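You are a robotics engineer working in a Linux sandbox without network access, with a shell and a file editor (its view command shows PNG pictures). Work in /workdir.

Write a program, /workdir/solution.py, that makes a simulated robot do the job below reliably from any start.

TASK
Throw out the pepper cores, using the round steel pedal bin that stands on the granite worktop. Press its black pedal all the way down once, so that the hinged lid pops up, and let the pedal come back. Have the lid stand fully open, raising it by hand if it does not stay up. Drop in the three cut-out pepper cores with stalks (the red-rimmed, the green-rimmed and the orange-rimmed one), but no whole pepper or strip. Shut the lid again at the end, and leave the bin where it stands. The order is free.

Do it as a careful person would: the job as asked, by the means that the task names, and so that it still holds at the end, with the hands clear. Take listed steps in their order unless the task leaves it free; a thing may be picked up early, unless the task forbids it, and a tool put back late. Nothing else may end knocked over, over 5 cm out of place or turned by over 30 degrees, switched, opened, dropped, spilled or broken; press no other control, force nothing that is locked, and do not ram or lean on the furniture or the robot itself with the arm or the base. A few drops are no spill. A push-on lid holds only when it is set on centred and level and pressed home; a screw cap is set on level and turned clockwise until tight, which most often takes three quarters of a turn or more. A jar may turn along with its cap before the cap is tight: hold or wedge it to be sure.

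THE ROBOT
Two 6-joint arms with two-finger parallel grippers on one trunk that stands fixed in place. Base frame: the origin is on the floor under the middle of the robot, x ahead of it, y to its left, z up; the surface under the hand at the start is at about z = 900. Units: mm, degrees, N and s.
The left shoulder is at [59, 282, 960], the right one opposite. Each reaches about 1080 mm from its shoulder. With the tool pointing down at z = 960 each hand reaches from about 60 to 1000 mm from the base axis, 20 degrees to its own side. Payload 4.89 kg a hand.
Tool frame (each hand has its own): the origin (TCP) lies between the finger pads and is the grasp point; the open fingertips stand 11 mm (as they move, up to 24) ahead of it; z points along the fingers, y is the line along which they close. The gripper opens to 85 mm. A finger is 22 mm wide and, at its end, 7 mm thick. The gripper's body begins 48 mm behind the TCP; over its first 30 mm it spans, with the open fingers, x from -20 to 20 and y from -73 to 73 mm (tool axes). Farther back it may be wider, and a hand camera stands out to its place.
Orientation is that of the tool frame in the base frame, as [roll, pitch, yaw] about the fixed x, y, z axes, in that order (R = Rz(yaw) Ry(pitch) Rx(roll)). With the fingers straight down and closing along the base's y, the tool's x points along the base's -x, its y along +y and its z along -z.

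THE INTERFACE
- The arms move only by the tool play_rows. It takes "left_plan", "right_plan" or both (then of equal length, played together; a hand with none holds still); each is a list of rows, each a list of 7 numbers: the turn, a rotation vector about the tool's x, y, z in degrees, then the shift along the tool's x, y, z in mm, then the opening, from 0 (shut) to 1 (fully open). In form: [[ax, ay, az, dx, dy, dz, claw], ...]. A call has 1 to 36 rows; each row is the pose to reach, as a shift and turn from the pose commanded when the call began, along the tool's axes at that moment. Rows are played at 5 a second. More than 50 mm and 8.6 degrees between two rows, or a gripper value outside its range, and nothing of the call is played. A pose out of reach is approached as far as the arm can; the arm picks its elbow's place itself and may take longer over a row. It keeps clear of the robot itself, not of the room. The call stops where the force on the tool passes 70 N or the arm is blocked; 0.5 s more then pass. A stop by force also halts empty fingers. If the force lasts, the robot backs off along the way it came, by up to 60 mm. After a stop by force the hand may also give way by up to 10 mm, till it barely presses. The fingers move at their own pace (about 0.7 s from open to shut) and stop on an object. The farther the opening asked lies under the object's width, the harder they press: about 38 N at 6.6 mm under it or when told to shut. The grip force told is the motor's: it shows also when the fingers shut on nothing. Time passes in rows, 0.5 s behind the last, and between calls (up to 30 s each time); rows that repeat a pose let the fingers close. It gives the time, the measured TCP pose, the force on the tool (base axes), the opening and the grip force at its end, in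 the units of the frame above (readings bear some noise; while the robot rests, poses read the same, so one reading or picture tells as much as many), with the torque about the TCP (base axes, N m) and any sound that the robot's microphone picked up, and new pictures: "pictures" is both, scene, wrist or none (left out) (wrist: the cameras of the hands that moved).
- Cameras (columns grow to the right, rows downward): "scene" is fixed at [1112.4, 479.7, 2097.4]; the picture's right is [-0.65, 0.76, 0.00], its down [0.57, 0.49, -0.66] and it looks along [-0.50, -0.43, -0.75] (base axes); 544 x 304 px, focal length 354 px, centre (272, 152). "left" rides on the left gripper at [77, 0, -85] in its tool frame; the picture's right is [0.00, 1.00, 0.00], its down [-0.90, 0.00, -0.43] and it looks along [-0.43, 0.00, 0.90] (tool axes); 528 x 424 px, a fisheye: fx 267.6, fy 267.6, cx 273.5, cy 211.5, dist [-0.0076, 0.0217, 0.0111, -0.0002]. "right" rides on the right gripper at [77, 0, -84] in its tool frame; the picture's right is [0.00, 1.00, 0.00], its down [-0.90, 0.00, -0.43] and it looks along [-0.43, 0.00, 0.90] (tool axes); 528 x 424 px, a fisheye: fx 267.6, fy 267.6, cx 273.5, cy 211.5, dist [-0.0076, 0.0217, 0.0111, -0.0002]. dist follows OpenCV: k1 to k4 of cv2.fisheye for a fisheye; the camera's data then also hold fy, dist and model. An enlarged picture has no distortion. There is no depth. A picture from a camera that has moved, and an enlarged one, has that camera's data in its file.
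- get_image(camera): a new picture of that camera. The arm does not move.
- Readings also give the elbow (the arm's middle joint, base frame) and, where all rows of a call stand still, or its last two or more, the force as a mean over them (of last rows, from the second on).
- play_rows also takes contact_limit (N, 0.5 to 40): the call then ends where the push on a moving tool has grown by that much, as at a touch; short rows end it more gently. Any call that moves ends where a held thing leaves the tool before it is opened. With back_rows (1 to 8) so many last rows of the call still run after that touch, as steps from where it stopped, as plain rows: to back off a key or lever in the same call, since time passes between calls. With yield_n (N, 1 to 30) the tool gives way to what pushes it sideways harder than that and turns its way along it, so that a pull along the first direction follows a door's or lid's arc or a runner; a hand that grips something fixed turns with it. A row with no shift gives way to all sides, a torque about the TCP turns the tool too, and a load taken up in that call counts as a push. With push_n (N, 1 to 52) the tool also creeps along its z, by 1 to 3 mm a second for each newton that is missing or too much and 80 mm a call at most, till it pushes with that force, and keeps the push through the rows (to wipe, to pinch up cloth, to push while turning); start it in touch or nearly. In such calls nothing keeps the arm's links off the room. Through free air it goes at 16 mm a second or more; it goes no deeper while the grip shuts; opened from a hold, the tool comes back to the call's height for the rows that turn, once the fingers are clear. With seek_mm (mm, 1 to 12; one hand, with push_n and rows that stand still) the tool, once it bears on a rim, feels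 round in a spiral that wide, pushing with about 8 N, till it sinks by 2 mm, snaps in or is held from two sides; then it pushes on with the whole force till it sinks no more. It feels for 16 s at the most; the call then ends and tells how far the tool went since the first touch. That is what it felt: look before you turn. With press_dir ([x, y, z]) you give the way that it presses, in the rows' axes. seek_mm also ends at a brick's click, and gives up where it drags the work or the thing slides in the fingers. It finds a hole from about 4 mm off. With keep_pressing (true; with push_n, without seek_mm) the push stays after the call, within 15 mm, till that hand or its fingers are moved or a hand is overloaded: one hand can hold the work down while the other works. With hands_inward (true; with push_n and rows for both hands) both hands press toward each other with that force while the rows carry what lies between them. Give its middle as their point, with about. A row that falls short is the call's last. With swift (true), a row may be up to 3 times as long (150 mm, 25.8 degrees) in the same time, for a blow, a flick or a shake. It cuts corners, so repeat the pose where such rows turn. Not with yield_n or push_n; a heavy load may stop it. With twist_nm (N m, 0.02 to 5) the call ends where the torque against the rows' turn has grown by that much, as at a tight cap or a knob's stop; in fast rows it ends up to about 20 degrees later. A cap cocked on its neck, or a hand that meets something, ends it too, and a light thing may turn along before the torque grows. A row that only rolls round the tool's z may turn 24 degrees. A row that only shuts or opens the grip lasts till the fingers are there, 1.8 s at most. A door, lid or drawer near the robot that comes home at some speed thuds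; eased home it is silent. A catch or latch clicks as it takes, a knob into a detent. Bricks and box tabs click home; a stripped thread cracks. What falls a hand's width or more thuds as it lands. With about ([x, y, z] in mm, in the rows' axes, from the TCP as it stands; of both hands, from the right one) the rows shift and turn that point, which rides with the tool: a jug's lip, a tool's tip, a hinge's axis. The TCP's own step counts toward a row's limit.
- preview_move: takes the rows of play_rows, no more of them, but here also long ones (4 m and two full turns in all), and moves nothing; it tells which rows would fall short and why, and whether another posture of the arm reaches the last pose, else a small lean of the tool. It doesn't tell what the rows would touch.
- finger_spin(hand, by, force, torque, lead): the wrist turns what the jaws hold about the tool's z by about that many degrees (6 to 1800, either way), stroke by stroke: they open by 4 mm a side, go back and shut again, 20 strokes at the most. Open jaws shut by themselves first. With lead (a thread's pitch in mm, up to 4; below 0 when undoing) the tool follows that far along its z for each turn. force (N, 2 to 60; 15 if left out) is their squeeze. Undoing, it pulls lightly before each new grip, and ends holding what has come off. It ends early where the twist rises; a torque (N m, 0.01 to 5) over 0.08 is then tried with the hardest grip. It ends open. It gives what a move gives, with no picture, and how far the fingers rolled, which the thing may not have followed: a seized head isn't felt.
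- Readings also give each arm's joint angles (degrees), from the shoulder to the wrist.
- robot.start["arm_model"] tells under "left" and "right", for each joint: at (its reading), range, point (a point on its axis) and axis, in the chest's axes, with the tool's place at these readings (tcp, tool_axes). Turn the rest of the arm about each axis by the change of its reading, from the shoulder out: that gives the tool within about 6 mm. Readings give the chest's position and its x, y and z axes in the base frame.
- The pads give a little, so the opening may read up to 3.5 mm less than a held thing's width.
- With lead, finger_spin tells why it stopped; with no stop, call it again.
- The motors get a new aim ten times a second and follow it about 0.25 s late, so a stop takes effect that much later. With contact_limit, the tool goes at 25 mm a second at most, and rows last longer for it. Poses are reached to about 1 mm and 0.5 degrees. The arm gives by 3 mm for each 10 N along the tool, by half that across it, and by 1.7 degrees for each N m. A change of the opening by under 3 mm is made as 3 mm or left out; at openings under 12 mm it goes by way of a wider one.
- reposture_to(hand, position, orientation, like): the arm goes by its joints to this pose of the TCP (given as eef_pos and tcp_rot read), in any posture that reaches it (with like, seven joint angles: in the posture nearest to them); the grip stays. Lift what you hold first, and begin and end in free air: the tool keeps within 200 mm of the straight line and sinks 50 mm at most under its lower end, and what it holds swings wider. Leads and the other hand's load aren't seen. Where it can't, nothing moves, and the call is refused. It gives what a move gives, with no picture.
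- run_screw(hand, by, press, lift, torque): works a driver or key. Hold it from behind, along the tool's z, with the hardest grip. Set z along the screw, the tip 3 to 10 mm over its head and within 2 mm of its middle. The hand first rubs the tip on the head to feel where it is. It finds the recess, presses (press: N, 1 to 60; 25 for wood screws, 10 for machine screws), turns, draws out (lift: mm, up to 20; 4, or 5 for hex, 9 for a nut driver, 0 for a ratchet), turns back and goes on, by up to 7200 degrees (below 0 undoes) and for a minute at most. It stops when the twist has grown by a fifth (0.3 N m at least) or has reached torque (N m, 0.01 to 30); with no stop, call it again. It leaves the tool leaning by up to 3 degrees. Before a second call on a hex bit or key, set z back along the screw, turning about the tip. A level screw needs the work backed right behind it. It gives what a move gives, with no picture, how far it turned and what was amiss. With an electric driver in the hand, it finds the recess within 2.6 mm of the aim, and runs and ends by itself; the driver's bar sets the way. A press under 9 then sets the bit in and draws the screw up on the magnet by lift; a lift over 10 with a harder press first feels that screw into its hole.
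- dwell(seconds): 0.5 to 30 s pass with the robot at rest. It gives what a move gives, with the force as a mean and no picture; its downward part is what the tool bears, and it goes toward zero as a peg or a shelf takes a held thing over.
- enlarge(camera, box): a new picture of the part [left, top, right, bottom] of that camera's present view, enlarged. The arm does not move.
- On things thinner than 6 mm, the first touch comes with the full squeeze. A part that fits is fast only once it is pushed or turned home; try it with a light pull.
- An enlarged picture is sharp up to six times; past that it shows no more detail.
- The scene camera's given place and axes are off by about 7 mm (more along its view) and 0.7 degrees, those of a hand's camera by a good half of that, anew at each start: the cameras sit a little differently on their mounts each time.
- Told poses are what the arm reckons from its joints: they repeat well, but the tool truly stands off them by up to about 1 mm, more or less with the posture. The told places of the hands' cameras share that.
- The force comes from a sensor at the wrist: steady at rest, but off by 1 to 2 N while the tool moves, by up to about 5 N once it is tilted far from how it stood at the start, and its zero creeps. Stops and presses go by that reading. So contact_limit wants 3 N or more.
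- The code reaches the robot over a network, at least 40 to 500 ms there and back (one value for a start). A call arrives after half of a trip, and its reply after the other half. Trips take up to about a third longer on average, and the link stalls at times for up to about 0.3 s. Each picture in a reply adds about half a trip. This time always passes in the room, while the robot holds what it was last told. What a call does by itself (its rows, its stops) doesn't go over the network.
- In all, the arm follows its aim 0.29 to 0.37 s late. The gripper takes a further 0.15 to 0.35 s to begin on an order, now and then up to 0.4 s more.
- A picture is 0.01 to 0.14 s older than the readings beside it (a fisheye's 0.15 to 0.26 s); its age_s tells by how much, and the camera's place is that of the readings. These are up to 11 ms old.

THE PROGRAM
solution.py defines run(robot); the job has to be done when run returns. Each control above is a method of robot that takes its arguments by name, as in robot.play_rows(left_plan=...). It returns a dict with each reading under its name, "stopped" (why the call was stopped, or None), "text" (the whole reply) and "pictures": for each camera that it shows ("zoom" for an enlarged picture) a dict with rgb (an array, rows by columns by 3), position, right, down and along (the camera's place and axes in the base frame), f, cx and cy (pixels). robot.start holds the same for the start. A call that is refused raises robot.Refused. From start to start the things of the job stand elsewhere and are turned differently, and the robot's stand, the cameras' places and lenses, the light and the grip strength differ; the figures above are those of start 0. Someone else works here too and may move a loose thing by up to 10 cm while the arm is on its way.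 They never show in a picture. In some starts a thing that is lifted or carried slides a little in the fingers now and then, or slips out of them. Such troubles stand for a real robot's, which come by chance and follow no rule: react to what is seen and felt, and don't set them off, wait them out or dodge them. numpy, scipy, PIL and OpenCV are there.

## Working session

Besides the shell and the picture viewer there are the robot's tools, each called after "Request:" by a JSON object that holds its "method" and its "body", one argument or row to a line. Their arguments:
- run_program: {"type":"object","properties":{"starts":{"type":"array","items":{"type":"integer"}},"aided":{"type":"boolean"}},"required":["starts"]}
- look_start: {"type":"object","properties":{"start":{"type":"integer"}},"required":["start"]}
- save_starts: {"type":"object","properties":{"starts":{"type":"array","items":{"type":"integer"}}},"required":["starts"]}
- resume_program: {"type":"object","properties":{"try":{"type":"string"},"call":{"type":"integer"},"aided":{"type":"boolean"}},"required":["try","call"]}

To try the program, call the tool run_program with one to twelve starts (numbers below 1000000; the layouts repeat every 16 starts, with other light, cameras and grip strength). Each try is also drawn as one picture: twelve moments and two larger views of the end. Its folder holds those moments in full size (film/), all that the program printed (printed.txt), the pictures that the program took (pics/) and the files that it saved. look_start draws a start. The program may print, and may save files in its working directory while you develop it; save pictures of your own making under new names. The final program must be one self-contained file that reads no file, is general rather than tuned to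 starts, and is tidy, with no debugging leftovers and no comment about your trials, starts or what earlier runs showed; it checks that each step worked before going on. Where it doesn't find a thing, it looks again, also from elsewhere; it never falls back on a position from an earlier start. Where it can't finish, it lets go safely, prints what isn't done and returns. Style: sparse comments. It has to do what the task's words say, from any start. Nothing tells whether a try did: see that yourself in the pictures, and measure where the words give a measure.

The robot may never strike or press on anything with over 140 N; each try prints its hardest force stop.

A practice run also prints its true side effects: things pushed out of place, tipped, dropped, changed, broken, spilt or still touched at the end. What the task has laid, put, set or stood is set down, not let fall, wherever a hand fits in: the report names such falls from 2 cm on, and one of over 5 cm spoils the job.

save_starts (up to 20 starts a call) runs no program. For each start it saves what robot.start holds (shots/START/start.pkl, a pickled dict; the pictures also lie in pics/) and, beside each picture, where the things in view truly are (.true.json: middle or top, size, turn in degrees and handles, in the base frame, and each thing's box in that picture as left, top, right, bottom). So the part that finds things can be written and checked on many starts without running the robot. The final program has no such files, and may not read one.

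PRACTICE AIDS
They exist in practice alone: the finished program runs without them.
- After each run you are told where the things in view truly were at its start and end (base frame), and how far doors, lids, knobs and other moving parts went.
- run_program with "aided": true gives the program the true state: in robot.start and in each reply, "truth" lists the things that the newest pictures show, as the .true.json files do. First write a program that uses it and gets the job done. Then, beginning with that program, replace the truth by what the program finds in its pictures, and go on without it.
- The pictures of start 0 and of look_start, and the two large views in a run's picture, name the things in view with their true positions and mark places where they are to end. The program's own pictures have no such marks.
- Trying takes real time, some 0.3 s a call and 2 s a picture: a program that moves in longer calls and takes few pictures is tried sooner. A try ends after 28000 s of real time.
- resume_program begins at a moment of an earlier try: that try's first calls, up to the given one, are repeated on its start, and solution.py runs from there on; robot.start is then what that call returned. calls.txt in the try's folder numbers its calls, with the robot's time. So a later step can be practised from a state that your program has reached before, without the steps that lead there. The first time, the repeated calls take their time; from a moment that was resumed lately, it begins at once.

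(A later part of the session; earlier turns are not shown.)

View /tmp/w0.png

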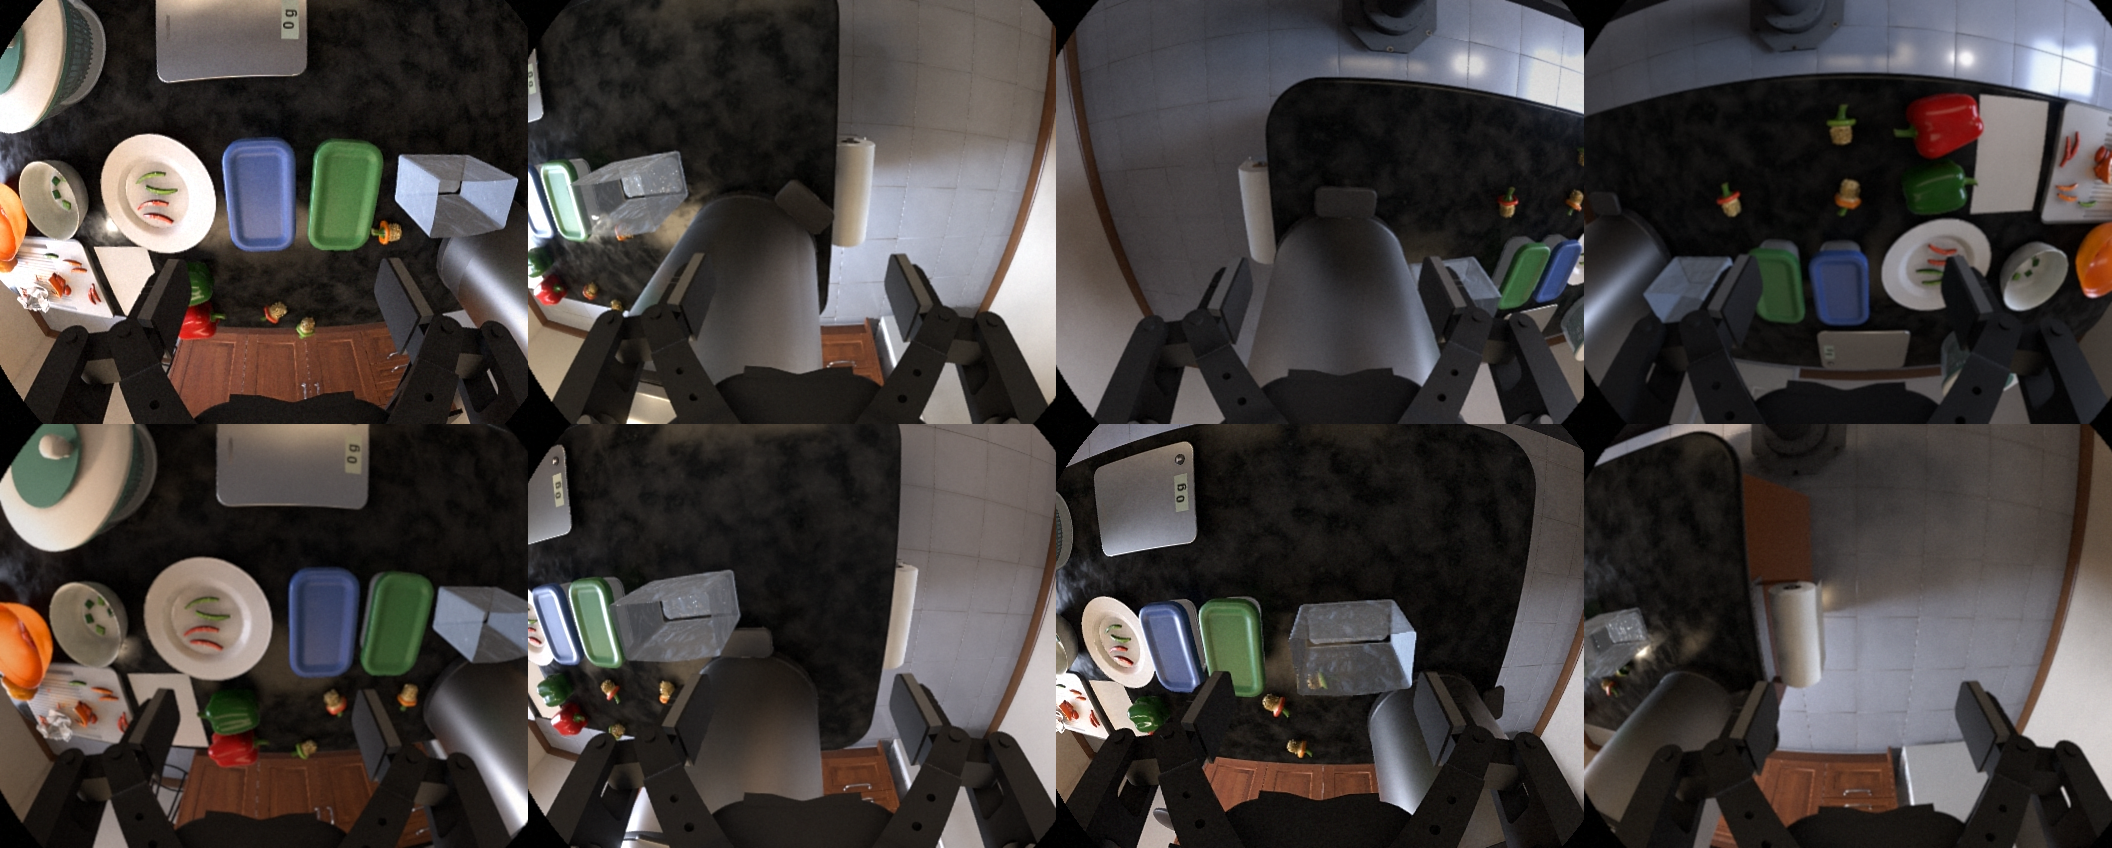

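View /tmp/w1.png

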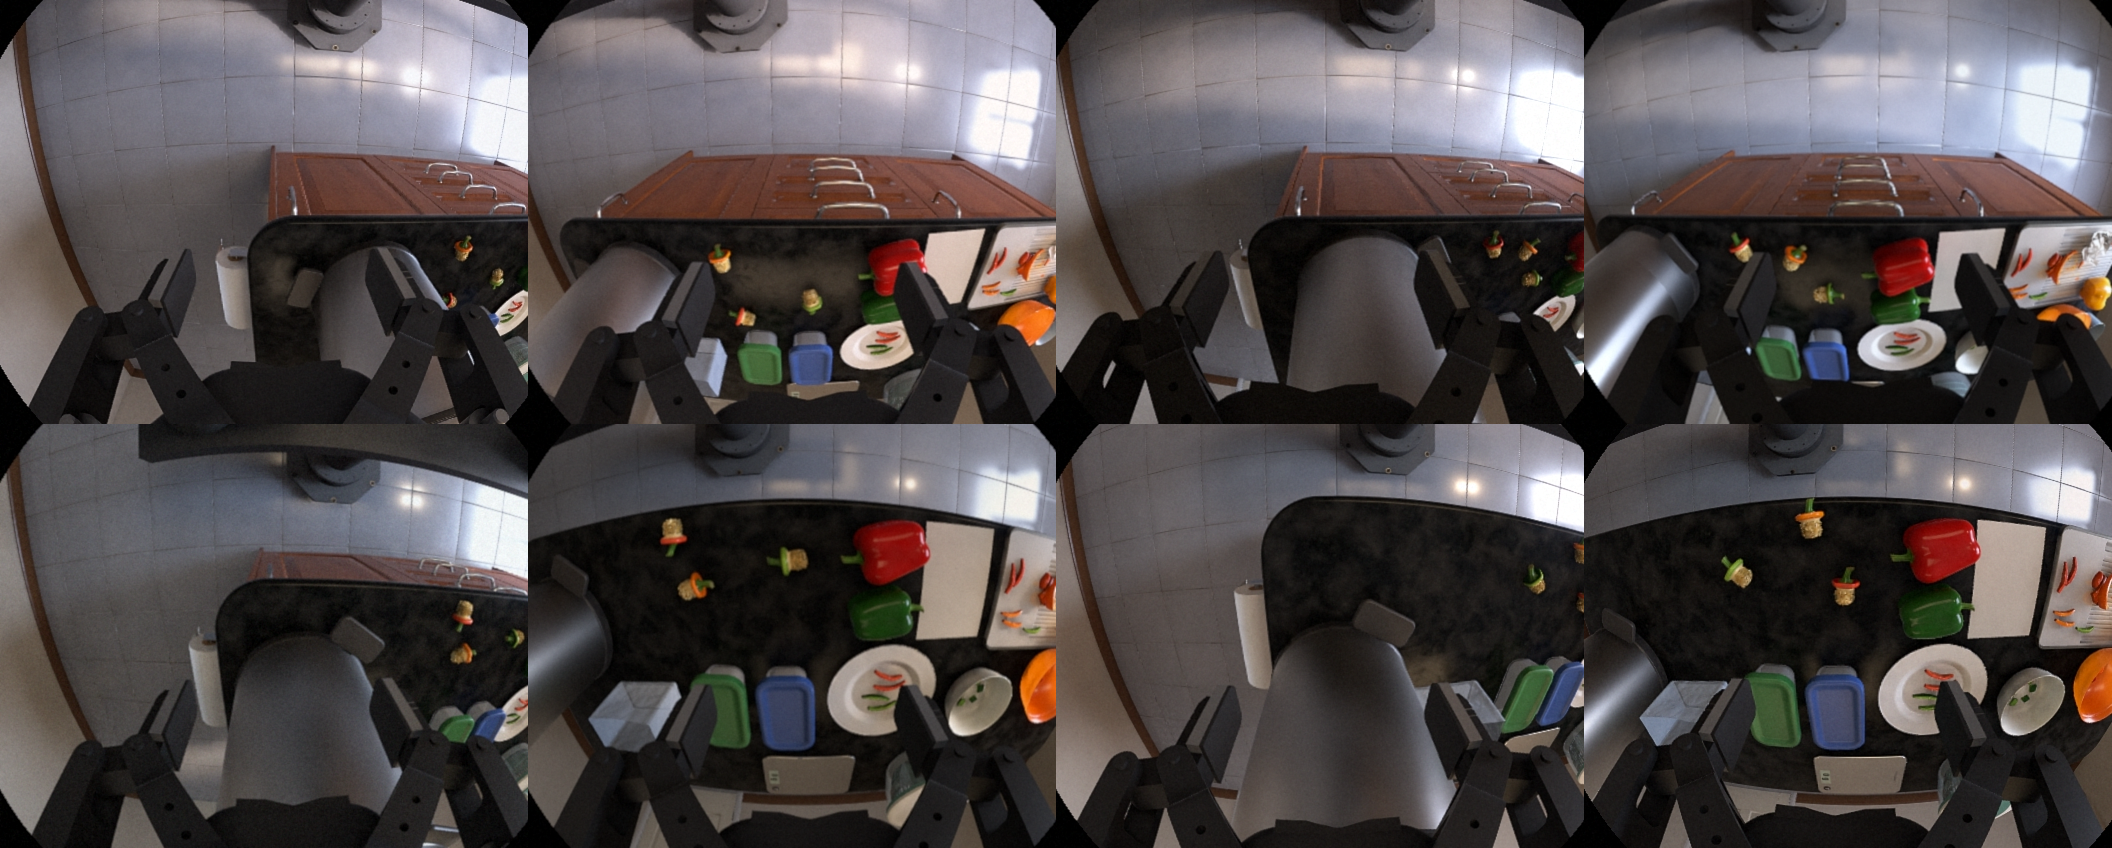

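View /tmp/w2.png

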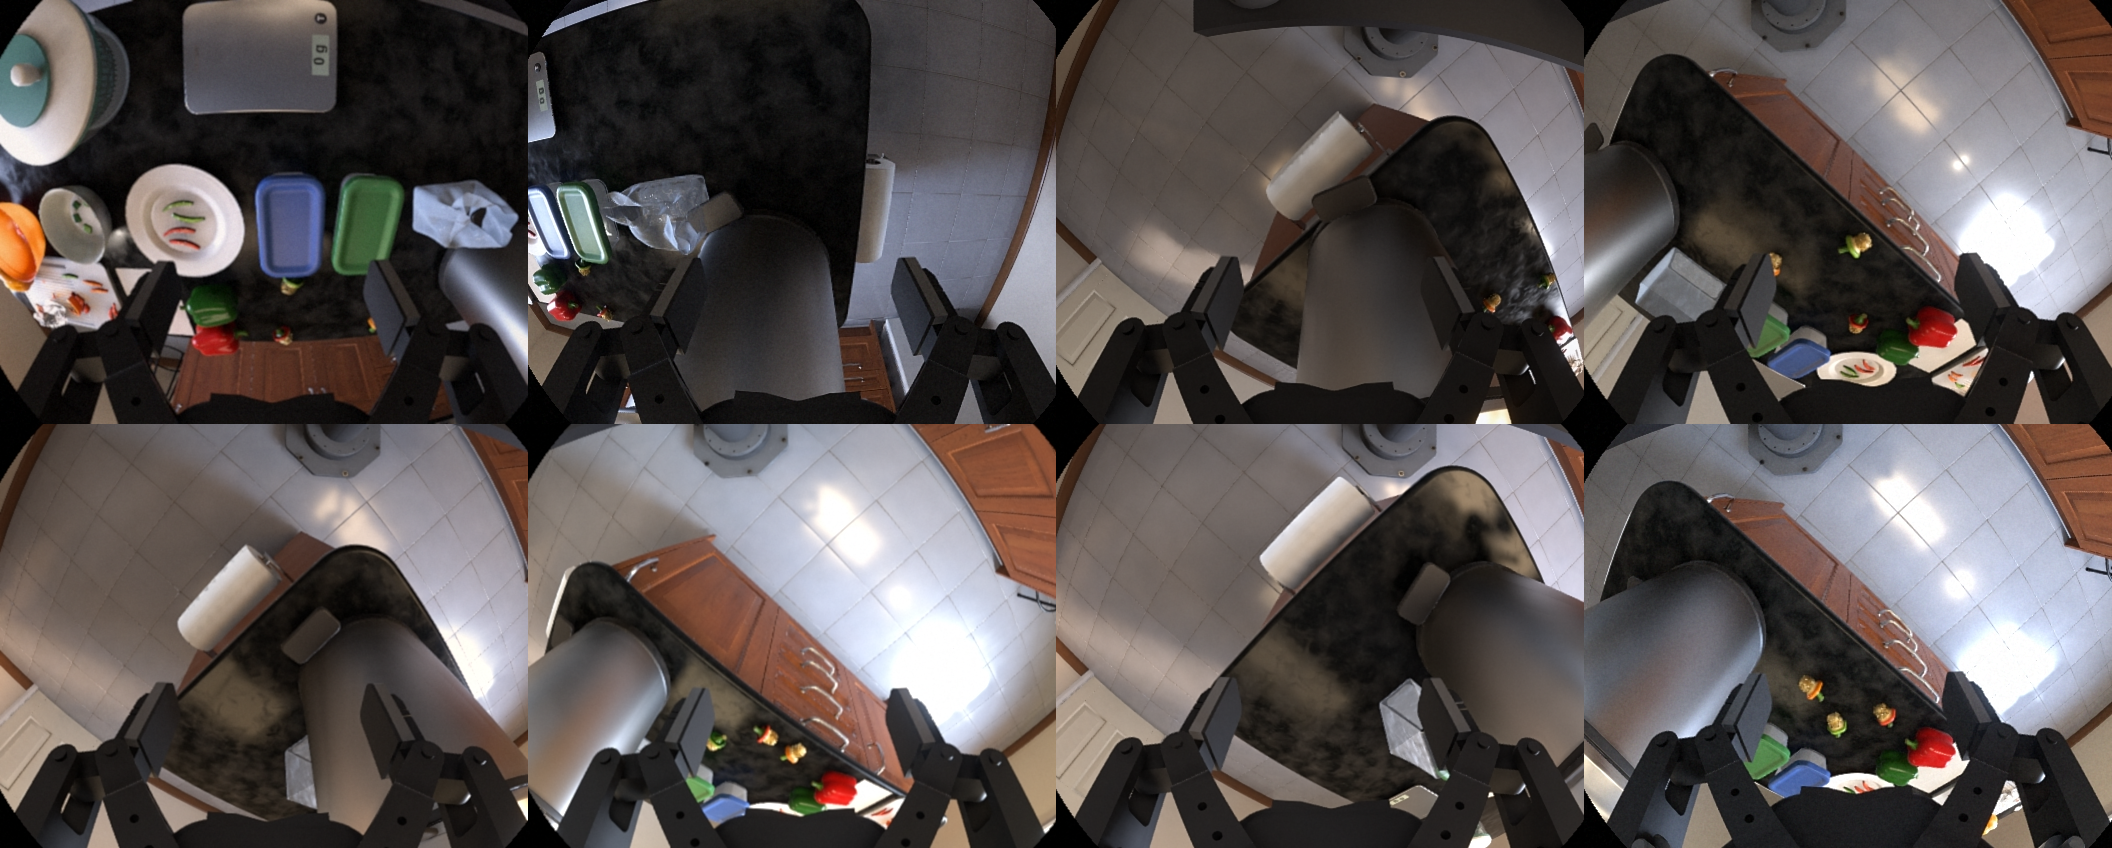

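View /tmp/w3.png

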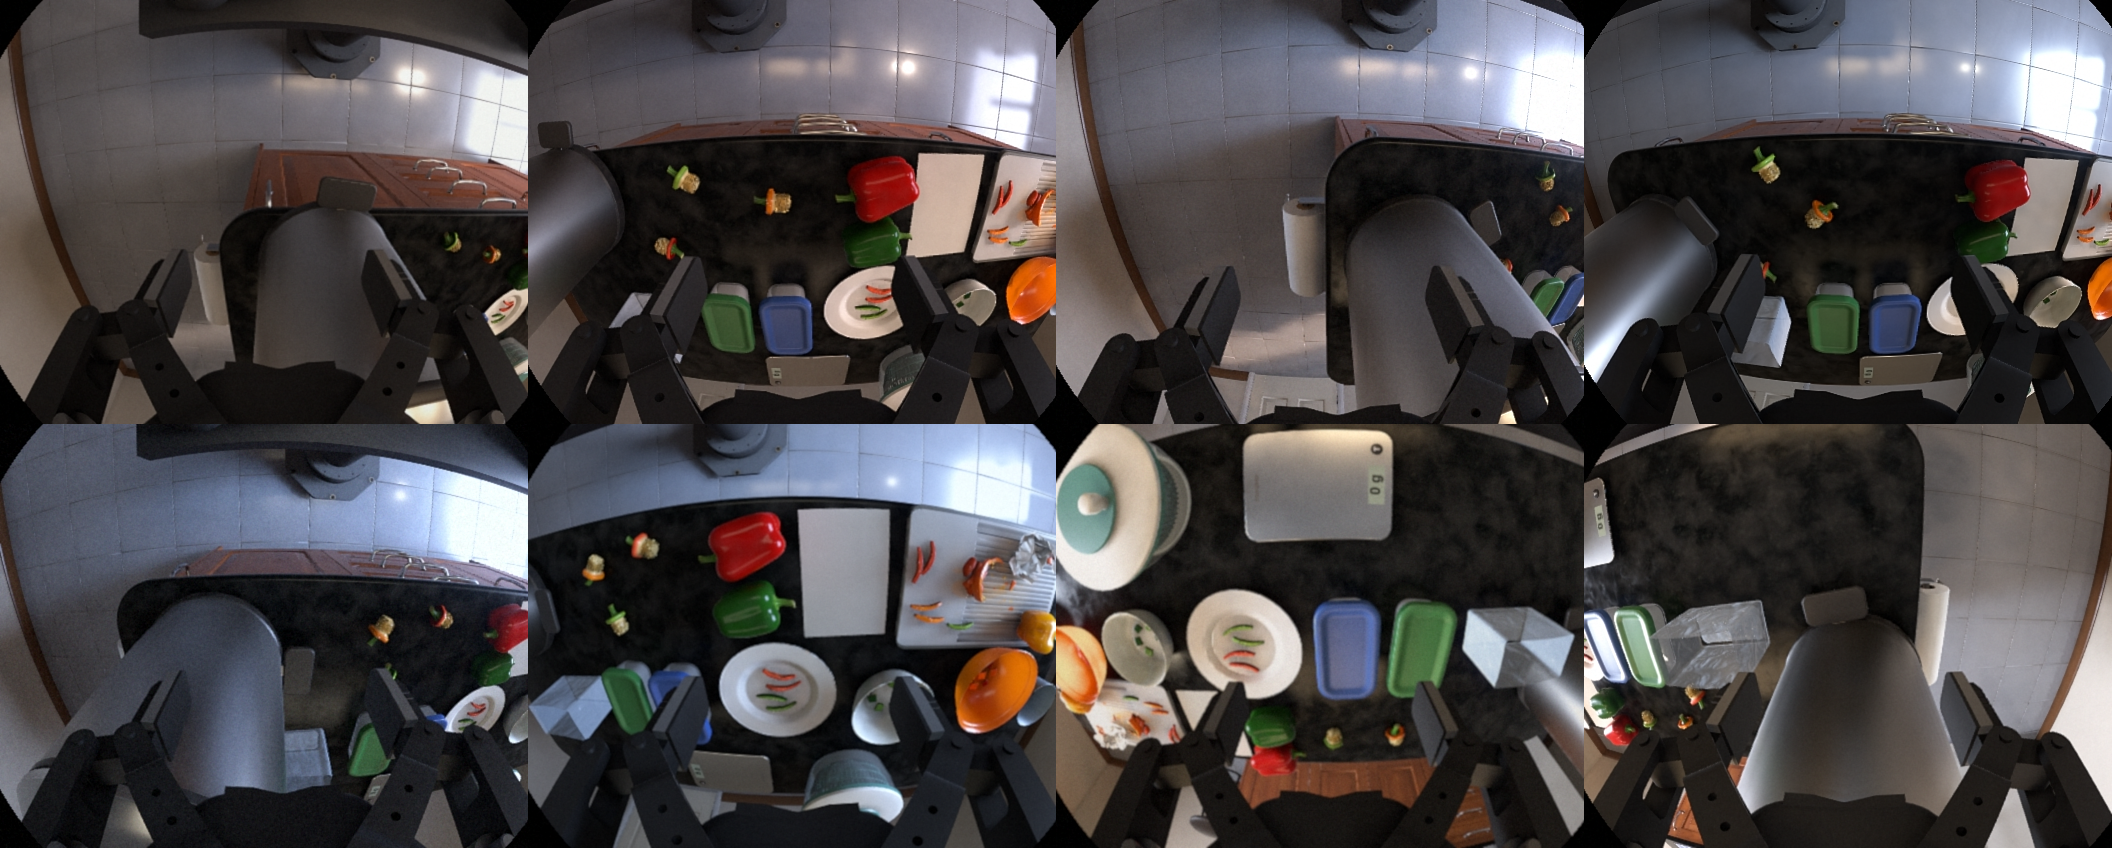

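```bash
mkdir -p /workdir/dev && cd /workdir && cat > dev/base0.py <<'E'
import numpy as np, cv2, pickle
from scipy.spatial.transform import Rotation as Rot
Z=np.array([0,0,1.])
def unit(v):
    v=np.asarray(v,float); return v/np.linalg.norm(v)
def frame(z,xhint):
    z=unit(z); x=unit(np.asarray(xhint,float)-z*np.dot(xhint,z)); return np.column_stack([x,np.cross(z,x),z])
class Bot:
    def __init__(s,robot):
        s.r=robot; s.last=dict(robot.start); s.claw={h:min(1,robot.start[h+'_width']/85) for h in('left','right')}; s.n=0
    def take(s,o):
        s.last.update(o); return o
    def pose(s,h):
        return np.array(s.last[h+'_eef_pos'],float),Rot.from_euler('xyz',s.last[h+'_tcp_rot'],degrees=True).as_matrix()
    def path(s,h,way,step=45,ang=7.5):
        p,R=s.pose(h); out=[]
        for q,Q in way:
            if Q is None: Q=R
            q=np.asarray(q,float)
            rv=Rot.from_matrix(R.T@Q).as_rotvec()
            n=max(1,int(np.ceil(max(np.linalg.norm(q-p)/step,np.degrees(np.linalg.norm(rv))/ang))))
            for i in range(1,n+1): out.append((p+(q-p)*i/n,R@Rot.from_rotvec(rv*i/n).as_matrix()))
            p,R=q,Q
        return out
    def rows(s,h,poses,claw):
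        p,R=s.pose(h)
        return [[*map(float,np.degrees(Rot.from_matrix(R.T@Q).as_rotvec())),*map(float,R.T@(q-p)),float(claw)] for q,Q in poses]
    def go(s,h,way,claw=None,step=45,ang=7.5,hold=0,**kw):
        if claw is not None: s.claw[h]=claw
        P=s.path(h,way,step,ang); P+=[P[-1]]*hold
        while P:
            k=dict(kw)
            if len(P)>36: k.pop('pictures',None)
            o=s.take(s.r.play_rows(**{h+'_plan':s.rows(h,P[:36],s.claw[h])},**k)); P=P[36:]
            print(h,'t',o['time_s'],o[h+'_eef_pos'],o[h+'_tcp_rot'],'F',o[h+'_force'],'w',o[h+'_width'],o['stopped'],[k+str(v) for k,v in o.items() if 'sound' in k])
            if o['stopped']: break
        return o
def truth(o,name):
    t=o['truth']
    if isinstance(t,dict) and 'things' in t: t=t['things']
    if isinstance(t,dict): t=[x for v in t.values() for x in (v['things'] if isinstance(v,dict) else v)]
    for x in t:
        if x['name']==name: return x
def project(c,P):
    d=np.asarray(P,float)-c['position']; x=d@c['right'];y=d@c['down'];z=d@c['along']
    if c.get('model')=='fisheye':
        r=np.hypot(x,y)+1e-9; t=np.arctan2(r,z); k=c['dist']; td=t*(1+k[0]*t**2+k[1]*t**4+k[2]*t**6+k[3]*t**8)
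        return np.stack([c['cx']+c['f']*td*x/r,c['cy']+c['fy']*td*y/r],-1)
    return np.stack([c['cx']+c['f']*x/z,c['cy']+c['f']*y/z],-1)
E
cat dev/base0.py > solution.py; cat >> solution.py <<'E'
def run(robot):
    import os,sys
    print(os.getcwd(),os.listdir('.'),os.path.exists('/workdir/dev'),sys.version)
    b=Bot(robot)
    print(robot.start['truth'] if len(str(robot.start['truth']))<600 else str(robot.start['truth'])[:600])
    lid=truth(robot.start,'pedal bin lid'); ped=truth(robot.start,'pedal')
    f=unit(np.array(ped['handles'][0]-np.array(ped['pivot']))*[1,1,0]); c=np.array(ped['pivot'])*[1,1,0]+96*f
    print(c,f)
    h='left' if c[1]>0 else 'right'
    u=project(robot.start['pictures']['scene'],c+[0,0,1150])
    robot.enlarge(camera='scene',box=[int(u[0]-70),int(u[1]-70),int(u[0]+70),int(min(304,u[1]+70))])
    p,R=b.pose(h)
    o=b.go(h,[(p+[0,0,200],R)],pictures='wrist')
    print(o['text'])
    R1=frame(-Z*np.cos(.6)-f*np.sin(.6),f+Z*0)
    p1=c+f*260+Z*1300
    o=b.go(h,[(p1,R1)],pictures='both')
    u=project(o['pictures'][h],c+f*130+Z*1250)
    robot.enlarge(camera=h,box=[int(u[0]-70),int(u[1]-70),int(u[0]+70),int(u[1]+70)])
    R1=frame(-Z*np.cos(1.2)-f*np.sin(1.2),f+Z*1)
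    p1=c+f*230+Z*1200
    o=b.go(h,[(p1,R1)],pictures='both')
    u=project(o['pictures'][h],c+f*130+Z*1250)
    robot.enlarge(camera=h,box=[int(u[0]-70),int(u[1]-70),int(u[0]+70),int(u[1]+70)])
    R1=frame(-Z*np.cos(.5)-f*np.sin(.5),f)
    p1=c+f*200+Z*1020
    o=b.go(h,[(p1,R1)],pictures='both')
    p1=c+f*158+Z*975
    o=b.go(h,[(p1,R1)],claw=0,hold=3,pictures='both')
    for i in range(9):
        p1=p1-Z*5
        o=b.go(h,[(p1,R1)],hold=2,pictures='scene')
        print(truth(o,'pedal'),truth(o,'pedal bin lid'))
        if o['stopped'] or o[h+'_force'][2]>45: break
    print(o['text'])
    o=b.go(h,[(p1+Z*50+f*10,R1)],step=10,hold=2,pictures='scene')
    print(truth(o,'pedal'),truth(o,'pedal bin lid'))
    robot.dwell(seconds=3)
    o=robot.get_image(camera='scene')
    print(truth(o,'pedal'),truth(o,'pedal bin lid'))
E
```

```text
(no output)
```

Request:
{"method": "run_program", "body": {
  "starts": [1],
  "aided": true
}}

```text
start 1: the program ran to its end; ended at 46 s after 20 calls; force stops 0; side effects: bin pedal is still touched; picture: runs/002_start1/film.png
truly, at the start (base frame, mm): pedal middle [598.0, -260.0, 939.0], turned to -0.0 degrees (shut 0.0, open 6.0); pedal bin lid middle [747.0, -266.0, 1263.0], turned to -0.0 degrees (shut 0.0, open 94.0); red pepper core middle [604.0, 59.0, 917.0], turned -168.0 degrees; green pepper core middle [485.0, 261.0, 918.0], turned -179.0 degrees; orange pepper core middle [605.0, 269.0, 917.0], turned -13.0 degrees; red bell pepper middle [480.0, 398.0, 936.0], turned -70.0 degrees; green bell pepper middle [575.0, 414.0, 934.0], turned 105.0 degrees; pedal bin middle [748.0, -266.0, 1072.0], turned -92.0 degrees; lid middle [765.0, 255.0, 959.0], turned 2.0 degrees; lid middle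 [765.0, 135.0, 959.0], turned -2.0 degrees; food box middle [765.0, 255.0, 930.0], turned 2.0 degrees; red pepper strip middle [710.0, 444.0, 912.0], turned -102.0 degrees; food box middle [765.0, 135.0, 930.0], turned -2.0 degrees; red pepper strip middle [735.0, 452.0, 911.0], turned -81.0 degrees; flat paper towel middle [530.0, 555.0, 900.0], its own corners [[421.0, 619.0, 900.0], [429.0, 480.0, 900.0], [639.0, 491.0, 900.0], [631.0, 630.0, 900.0]], 100% lying open; green pepper strip middle [761.0, 428.0, 911.0], turned 82.0 degrees
truly, at the end (base frame, mm): pedal middle [598.0, -260.0, 931.0], turned to 1.9 degrees (shut 0.0, open 6.0); pedal bin lid middle [759.0, -266.0, 1305.0], turned to 20.0 degrees (shut 0.0, open 94.0); red pepper core middle [604.0, 59.0, 917.0], turned -168.0 degrees; green pepper core middle [485.0, 261.0, 918.0], turned -179.0 degrees; orange pepper core middle [605.0, 269.0, 917.0], turned -13.0 degrees; pedal bin middle [748.0, -266.0, 1072.0], turned -92.0 degrees; freezer bag middle [785.0, -50.0, 957.0]; red bell pepper middle [480.0, 398.0, 936.0], turned -70.0 degrees; green bell pepper middle [575.0, 414.0, 934.0], turned 105.0 degrees; lid middle [765.0, 255.0, 959.0], turned 2.0 degrees; lid middle [765.0, 135.0, 959.0], turned -2.0 degrees; food box middle [765.0, 255.0, 930.0], turned 2.0 degrees; red pepper strip middle [710.0, 444.0, 912.0], turned -102.0 degrees; food box middle [765.0, 135.0, 930.0], turned -2.0 degrees; red pepper strip middle [735.0, 452.0, 911.0], turned -81.0 degrees; flat paper towel middle [530.0, 555.0, 900.0], its own corners [[421.0, 619.0, 900.0], [429.0, 480.0, 900.0], [639.0, 491.0, 900.0], [631.0, 630.0, 900.0]], 100% lying open
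truly, parts that move: pedal turns from 0 (shut) to 6 (open) degrees: -0 at the start, -0 to 6.5 on the way, 1.9 at the end; pedal bin lid turns from 0 (shut) to 94 (open) degrees: -0 at the start, -0 to 68.2 on the way, 20 at the end
pen': [0.0, 6.0]} {'name': 'pedal bin lid', 'centre': [839.0, -270.0, 1371.0], 'handles': [[778.0, -267.0, 1493.0]], 'moves': 'turns', 'axis': [0.04, 1.0, 0.0], 'pivot': [873.0, -271.0, 1249.0], 'now': 68.2, 'shut_open': [0.0, 94.0]}
right t 38.5 [589.8, -259.5, 941.6] [179.9, 29.4, 177.7] F [0.5, -3.8, 49.3] w 0.0 None []
{'name': 'pedal', 'centre': [599.0, -260.0, 911.0], 'handles': [[596.0, -260.0, 916.0]], 'moves': 'turns', 'axis': [-0.04, -1.0, 0.0], 'pivot': [843.0, -270.0, 936.0], 'now': 6.5, 'shut_open': [0.0, 6.0]} {'name': 'pedal bin lid', 'centre': [839.0, -270.0, 1371.0], 'handles': [[778.0, -267.0, 1493.0]], 'moves': 'turns', 'axis': [0.04, 1.0, 0.0], 'pivot': [873.0, -271.0, 1249.0], 'now': 68.2, 'shut_open': [0.0, 94.0]}
time_s: 38.5
left_eef_pos: [511.6, 282.2, 1229.8]
left_tcp_rot: [-180.0, 0.0, 180.0]
left_force: [-0.1, 0.2, 0.1]
left_mean force: [-0.17, 0.2, 0.2]
left_wrist_torque: [-0.03, -0.01, 0.01]
left_width: 85.1
left_grip_force: 0.0
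left_joint angles: [0.5, -3.8, 0.0, 80.9, 77.1, 90.0, 0.6]
left_elbow: [31.9, 413.1, 1384.1]
right_eef_pos: [589.8, -259.5, 941.6]
right_tcp_rot: [179.9, 29.4, 177.7]
right_force: [0.5, -3.8, 49.3]
right_mean force: [0.39, -3.82, 48.7]
right_wrist_torque: [-0.01, -0.29, 0.09]
right_width: 0.0
right_grip_force: 14.7
right_joint angles: [4.2, 8.0, 0.0, 127.1, 164.3, 93.1, 5.7]
right_elbow: [117.9, -409.2, 1380.9]
right joints allow a turn about the tool's z of: [170.0, -180.0]
chest position: [-0.7, 0.3, 960.1]
chest axes: [[1.0, 0.0, 0.0009], [0.0, 1.0, -0.0003], [-0.0009, 0.0003, 1.0]]
right t 40.9 [578.8, -258.9, 959.7] [-179.8, 27.1, 177.8] F [-1.4, -1.2, 5.9] w 0.0 None []
{'name': 'pedal', 'centre': [598.0, -260.0, 929.0], 'handles': [[595.0, -260.0, 934.0]], 'moves': 'turns', 'axis': [-0.04, -1.0, 0.0], 'pivot': [843.0, -270.0, 936.0], 'now': 2.4, 'shut_open': [0.0, 6.0]} {'name': 'pedal bin lid', 'centre': [765.0, -267.0, 1315.0], 'handles': [[637.0, -262.0, 1362.0]], 'moves': 'turns', 'axis': [0.04, 1.0, 0.0], 'pivot': [873.0, -271.0, 1249.0], 'now': 25.1, 'shut_open': [0.0, 94.0]}
{'name': 'pedal', 'centre': [598.0, -260.0, 931.0], 'handles': [[595.0, -260.0, 936.0]], 'moves': 'turns', 'axis': [-0.04, -1.0, 0.0], 'pivot': [843.0, -270.0, 936.0], 'now': 1.9, 'shut_open': [0.0, 6.0]} {'name': 'pedal bin lid', 'centre': [759.0, -266.0, 1305.0], 'handles': [[628.0, -261.0, 1341.0]], 'moves': 'turns', 'axis': [0.04, 1.0, 0.0], 'pivot': [873.0, -271.0, 1249.0], 'now': 20.0, 'shut_open': [0.0, 94.0]}
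```

```bash
cd /workdir; ls -R runs/002_start1; cut -c1-260 runs/002_start1/printed.txt | grep -v '^left_\|^right_\|^chest' | sed -e "s/'moves.*'now'/now/"; cat runs/002_start1/calls.txt | cut -c1-200
```

```text
runs/002_start1:
calls.txt
film
film.png
pics
printed.txt
solution.py

runs/002_start1/film:
00_0s.png
01_5s.png
02_20s.png
03_22s.png
04_26s.png
05_28s.png
06_31s.png
07_33s.png
08_37s.png
09_38s.png
10_45s.png
11_46s.png

runs/002_start1/pics:
000_left.json
000_left.png
000_right.json
000_right.png
000_scene.json
000_scene.png
001_zoom.json
001_zoom.png
002_right.json
002_right.png
003_right.json
003_right.png
003_scene.json
003_scene.png
004_zoom.json
004_zoom.png
005_right.json
005_right.png
005_scene.json
005_scene.png
006_zoom.json
006_zoom.png
007_right.json
007_right.png
007_scene.json
007_scene.png
008_right.json
008_right.png
008_scene.json
008_scene.png
009_scene.json
009_scene.png
010_scene.json
010_scene.png
011_scene.json
011_scene.png
012_scene.json
012_scene.png
013_scene.json
013_scene.png
014_scene.json
014_scene.png
015_scene.json
015_scene.png
016_scene.json
016_scene.png
017_scene.json
017_scene.png
018_scene.json
018_scene.png
020_scene.json
020_scene.png
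/workdir/runs/002_start1 ['.link', 'solution.py', 'printed.txt', 'pics'] True 3.13.15 (main, Aug  5 2026, 12:25:43) [GCC 15.3.0]
[{'name': 'pedal', 'centre': [598.0, -260.0, 939.0], 'handles': [[595.0, -260.0, 944.0]], now: -0.0, 'shut_open': [0.0, 6.0]}, {'name': 'pedal bin lid', 'centre': [747.0, -266.0, 
[ 747.07794866 -266.13217535    0.        ] [-0.99918803  0.04028984  0.        ]
right t 2.4 [511.8, -281.5, 1429.9] [-180.0, 0.3, 180.0] F [-0.2, -0.5, -0.7] w 85.1 None []
time_s: 2.4
right joints allow a turn about the tool's z of: [170.0, -170.0]
right t 4.7 [486.9, -256.1, 1300.0] [180.0, 34.0, 177.8] F [-1.3, -1.0, 1.2] w 85.1 None []
right t 12.3 [518.7, -256.9, 1200.0] [-178.9, -68.8, -3.9] F [-3.0, -2.1, 2.6] w 85.1 None []
right t 19.9 [547.2, -259.6, 1020.6] [-179.2, 28.8, 178.6] F [-1.5, -0.7, 1.4] w 85.1 None []
right t 22.3 [589.2, -258.6, 974.2] [179.6, 28.6, 177.5] F [-0.9, -1.0, 1.1] w 0.0 None []
right t 24.2 [588.5, -260.0, 970.6] [-179.9, 28.5, 177.8] F [-0.7, -0.4, 2.3] w 0.0 None []
{'name': 'pedal', 'centre': [598.0, -260.0, 939.0], 'handles': [[595.0, -260.0, 944.0]], now: 0.0, 'shut_open': [0.0, 6.0]} {'name': 'pedal bin lid', 'centre': [747.0, -266.0, 126
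right t 26.0 [588.2, -260.0, 970.2] [-179.9, 28.9, 177.7] F [-5.1, -3.1, 14.3] w 0.0 None []
{'name': 'pedal', 'centre': [598.0, -260.0, 939.0], 'handles': [[595.0, -260.0, 944.0]], now: 0.1, 'shut_open': [0.0, 6.0]} {'name': 'pedal bin lid', 'centre': [747.0, -266.0, 126
right t 27.8 [588.6, -260.1, 958.9] [-179.9, 28.4, 177.6] F [-7.4, -2.4, 12.9] w 0.0 None []
{'name': 'pedal', 'centre': [598.0, -260.0, 928.0], 'handles': [[595.0, -260.0, 933.0]], now: 2.6, 'shut_open': [0.0, 6.0]} {'name': 'pedal bin lid', 'centre': [768.0, -267.0, 132
right t 29.6 [589.4, -259.7, 955.0] [-179.8, 28.4, 177.6] F [-6.5, -3.9, 11.8] w 0.0 None []
{'name': 'pedal', 'centre': [598.0, -260.0, 924.0], 'handles': [[595.0, -260.0, 929.0]], now: 3.5, 'shut_open': [0.0, 6.0]} {'name': 'pedal bin lid', 'centre': [781.0, -267.0, 133
right t 31.4 [589.7, -259.9, 948.8] [179.6, 29.1, 177.7] F [-4.5, -2.2, 9.8] w 0.0 None []
{'name': 'pedal', 'centre': [599.0, -260.0, 918.0], 'handles': [[595.0, -260.0, 923.0]], now: 5.0, 'shut_open': [0.0, 6.0]} {'name': 'pedal bin lid', 'centre': [807.0, -268.0, 135
right t 33.1 [590.1, -259.8, 944.1] [-179.9, 28.4, 177.9] F [-3.2, -2.1, 7.7] w 0.0 None []
{'name': 'pedal', 'centre': [599.0, -260.0, 913.0], 'handles': [[596.0, -260.0, 918.0]], now: 6.0, 'shut_open': [0.0, 6.0]} {'name': 'pedal bin lid', 'centre': [829.0, -269.0, 136
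right t 34.9 [589.9, -259.4, 941.9] [180.0, 29.1, 177.3] F [-1.7, -3.9, 13.1] w 0.0 None []
{'name': 'pedal', 'centre': [599.0, -260.0, 911.0], 'handles': [[596.0, -260.0, 916.0]], now: 6.5, 'shut_open': [0.0, 6.0]} {'name': 'pedal bin lid', 'centre': [839.0, -270.0, 137
right t 36.7 [589.7, -259.5, 941.8] [179.9, 29.5, 177.7] F [0.0, -2.3, 24.6] w 0.0 None []
{'name': 'pedal', 'centre': [599.0, -260.0, 911.0], 'handles': [[596.0, -260.0, 916.0]], now: 6.5, 'shut_open': [0.0, 6.0]} {'name': 'pedal bin lid', 'centre': [839.0, -270.0, 137
right t 38.5 [589.8, -259.5, 941.6] [179.9, 29.4, 177.7] F [0.5, -3.8, 49.3] w 0.0 None []
{'name': 'pedal', 'centre': [599.0, -260.0, 911.0], 'handles': [[596.0, -260.0, 916.0]], now: 6.5, 'shut_open': [0.0, 6.0]} {'name': 'pedal bin lid', 'centre': [839.0, -270.0, 137
time_s: 38.5
right joints allow a turn about the tool's z of: [170.0, -180.0]
right t 40.9 [578.8, -258.9, 959.7] [-179.8, 27.1, 177.8] F [-1.4, -1.2, 5.9] w 0.0 None []
{'name': 'pedal', 'centre': [598.0, -260.0, 929.0], 'handles': [[595.0, -260.0, 934.0]], now: 2.4, 'shut_open': [0.0, 6.0]} {'name': 'pedal bin lid', 'centre': [765.0, -267.0, 131
{'name': 'pedal', 'centre': [598.0, -260.0, 931.0], 'handles': [[595.0, -260.0, 936.0]], now: 1.9, 'shut_open': [0.0, 6.0]} {'name': 'pedal bin lid', 'centre': [759.0, -266.0, 130
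1 0.2 s enlarge
2 2.4 s play_rows
3 4.7 s play_rows
4 5.5 s enlarge
5 12.3 s play_rows
6 13.1 s enlarge
7 19.9 s play_rows
8 22.3 s play_rows
9 24.2 s play_rows
10 26.0 s play_rows
11 27.8 s play_rows
12 29.6 s play_rows
13 31.4 s play_rows
14 33.1 s play_rows
15 34.9 s play_rows
16 36.7 s play_rows
17 38.5 s play_rows
18 40.9 s play_rows
19 44.9 s dwell
20 45.3 s get_image
```

View /workdir/runs/002_start1/film.png

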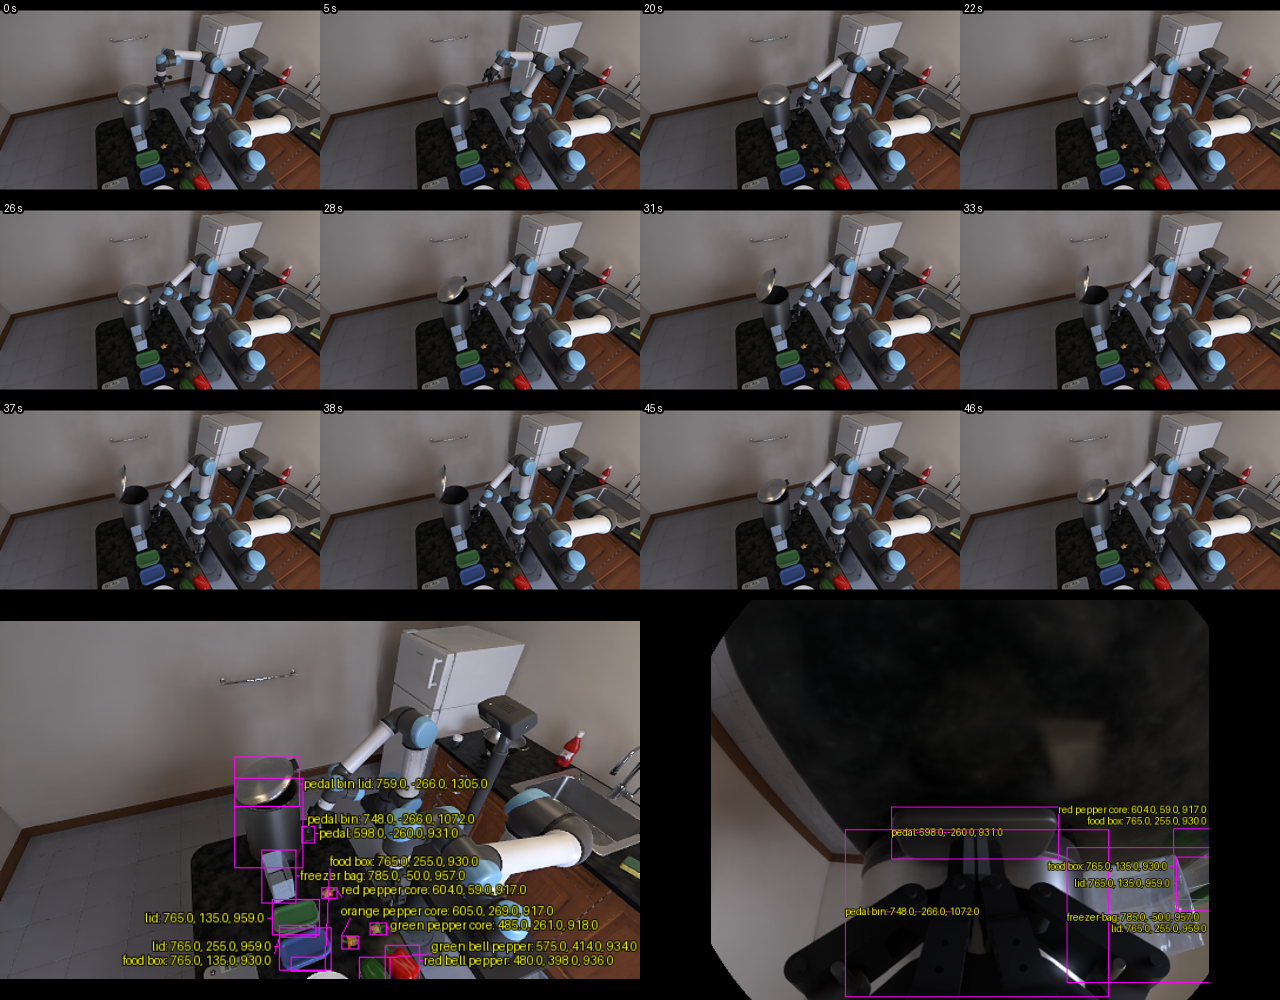

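```bash
cd /workdir; cat > dev/mont.py <<'E'
import sys
from PIL import Image
out,cols,w=sys.argv[1],int(sys.argv[2]),int(sys.argv[3])
ims=[Image.open(f).convert('RGB') for f in sys.argv[4:]]
ims=[i.resize((w,int(i.height*w/i.width))) for i in ims]
h=max(i.height for i in ims)
W=Image.new('RGB',(w*cols,h*((len(ims)+cols-1)//cols)))
for k,i in enumerate(ims): W.paste(i,((k%cols)*w,(k//cols)*h))
W.save(out)
E
cd runs/002_start1/pics; python3 -c "
from PIL import Image
print(Image.open('001_zoom.png').size,Image.open('004_zoom.png').size)"; cat 004_zoom.json; python3 /workdir/dev/mont.py /tmp/m.png 4 480 001_zoom.png 002_right.png 003_right.png 004_zoom.png 005_right.png 006_zoom.png 007_right.png 008_right.png
```

```text
(544, 304) (528, 528)
{"position": [376.1, -252.4, 1326.1], "right": [0.0392, 0.9993, -0.001], "down": [0.5074, -0.019, 0.8614], "along": [0.8608, -0.0343, -0.5078], "f": 904.0, "cx": 261.9, "cy": 34.1, "age_s": 0.25}
```

View /tmp/m.png

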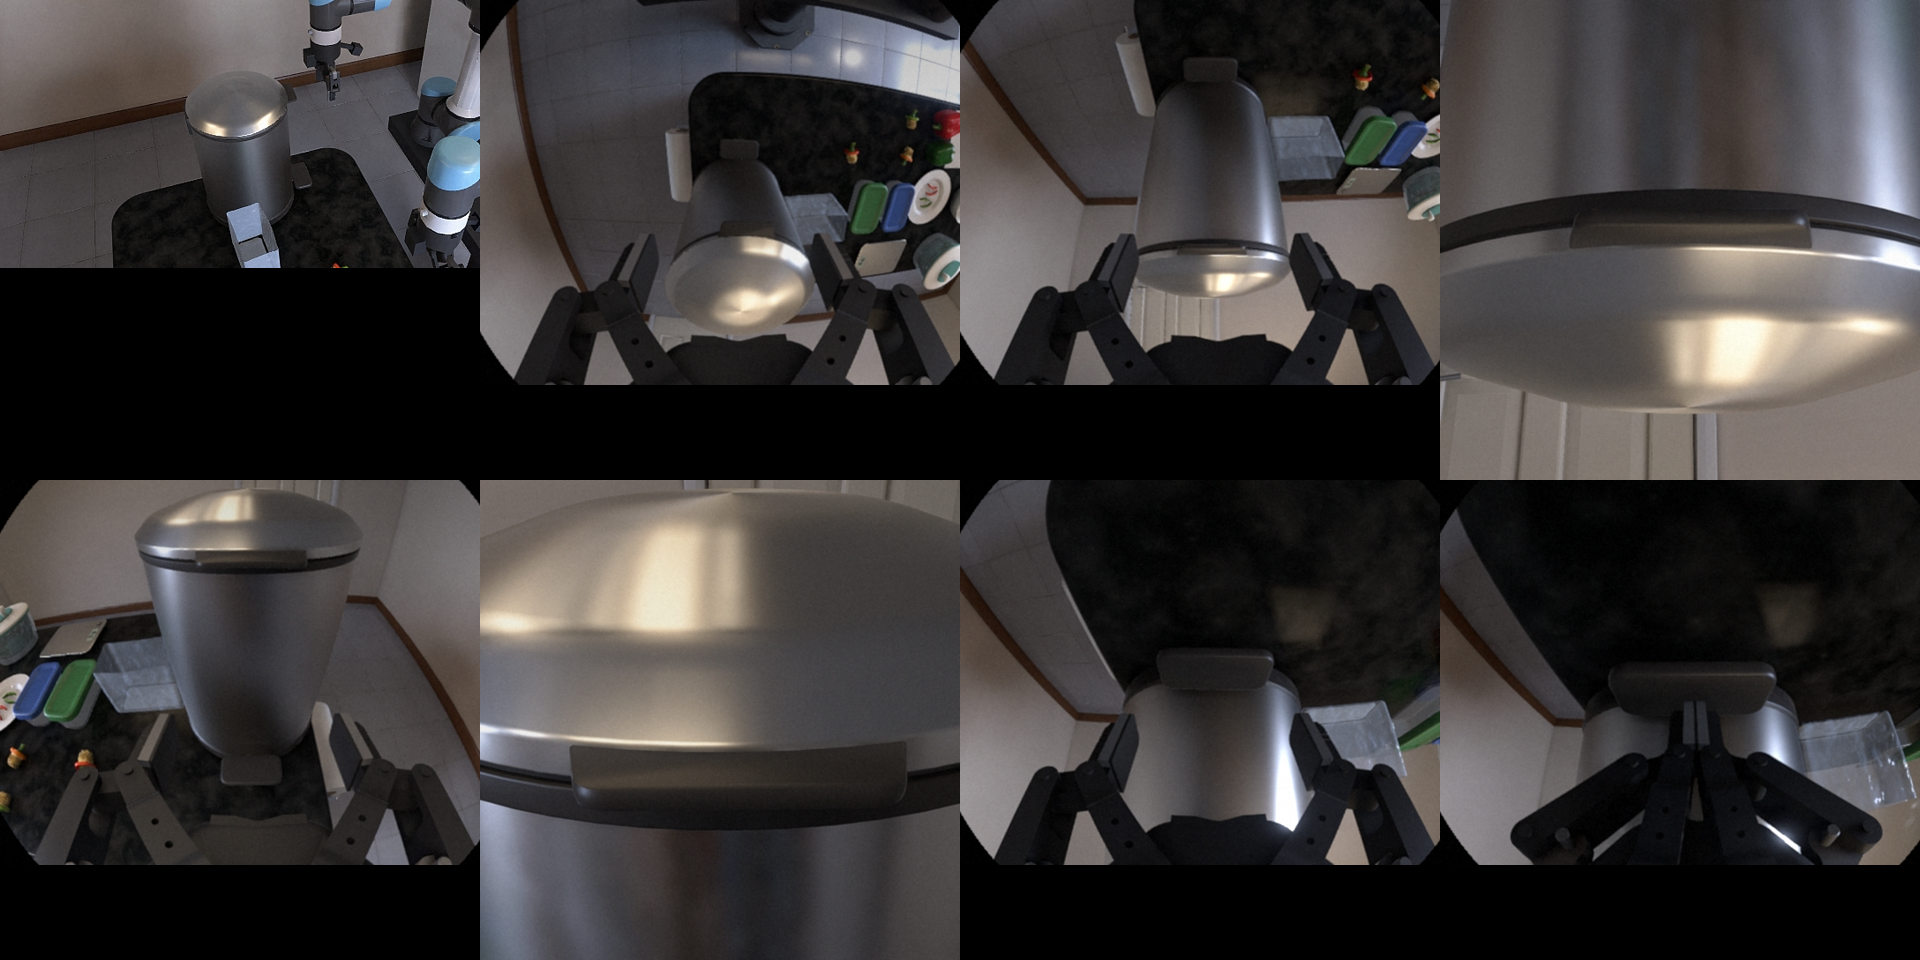

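```bash
cd /workdir; cat dev/base0.py > solution.py; cat >> solution.py <<'E'
def st(o):
    print('   pedal',truth(o,'pedal')['now'],'lid',truth(o,'pedal bin lid')['now'],truth(o,'pedal bin lid')['pivot'],[l for l in o['text'].split('\n') if not l.startswith(('left','right','chest','time'))])
def run(robot):
    b=Bot(robot)
    lid=truth(robot.start,'pedal bin lid'); ped=truth(robot.start,'pedal')
    f=unit(np.array(ped['handles'][0]-np.array(ped['pivot']))*[1,1,0]); c=np.array(ped['pivot'])*[1,1,0]+96*f
    h='left' if c[1]>0 else 'right'
    R1=frame(-Z*np.cos(.5)-f*np.sin(.5),f)
    p1=c+f*158+Z*975
    o=b.go(h,[(c+f*260+Z*1200,R1),(c+f*200+Z*1020,R1),(p1,R1)],claw=0,hold=3)
    for n in (6,3,2,1):
        rows=[[0,0,0,*map(float,R1.T@(-Z*38*(i+1)/n)),0] for i in range(n)]
        o=b.take(robot.play_rows(**{h+'_plan':rows+rows[-1:]*3},pictures='scene')); print(n,o[h+'_eef_pos'],o[h+'_force']); st(o)
        rows=[[0,0,0,*map(float,R1.T@(Z*38)),0]]
        o=b.take(robot.play_rows(**{h+'_plan':rows},pictures='scene')); print(o['time_s'],o[h+'_eef_pos'],o[h+'_force']); st(o)
        for i in range(3):
            o=robot.dwell(seconds=.5); print(o['time_s'],[l for l in o['text'].split('\n') if not l.startswith(('left','right','chest','time'))])
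            o=robot.get_image(camera='scene'); st(o)
E

```

```text
(no output)
```

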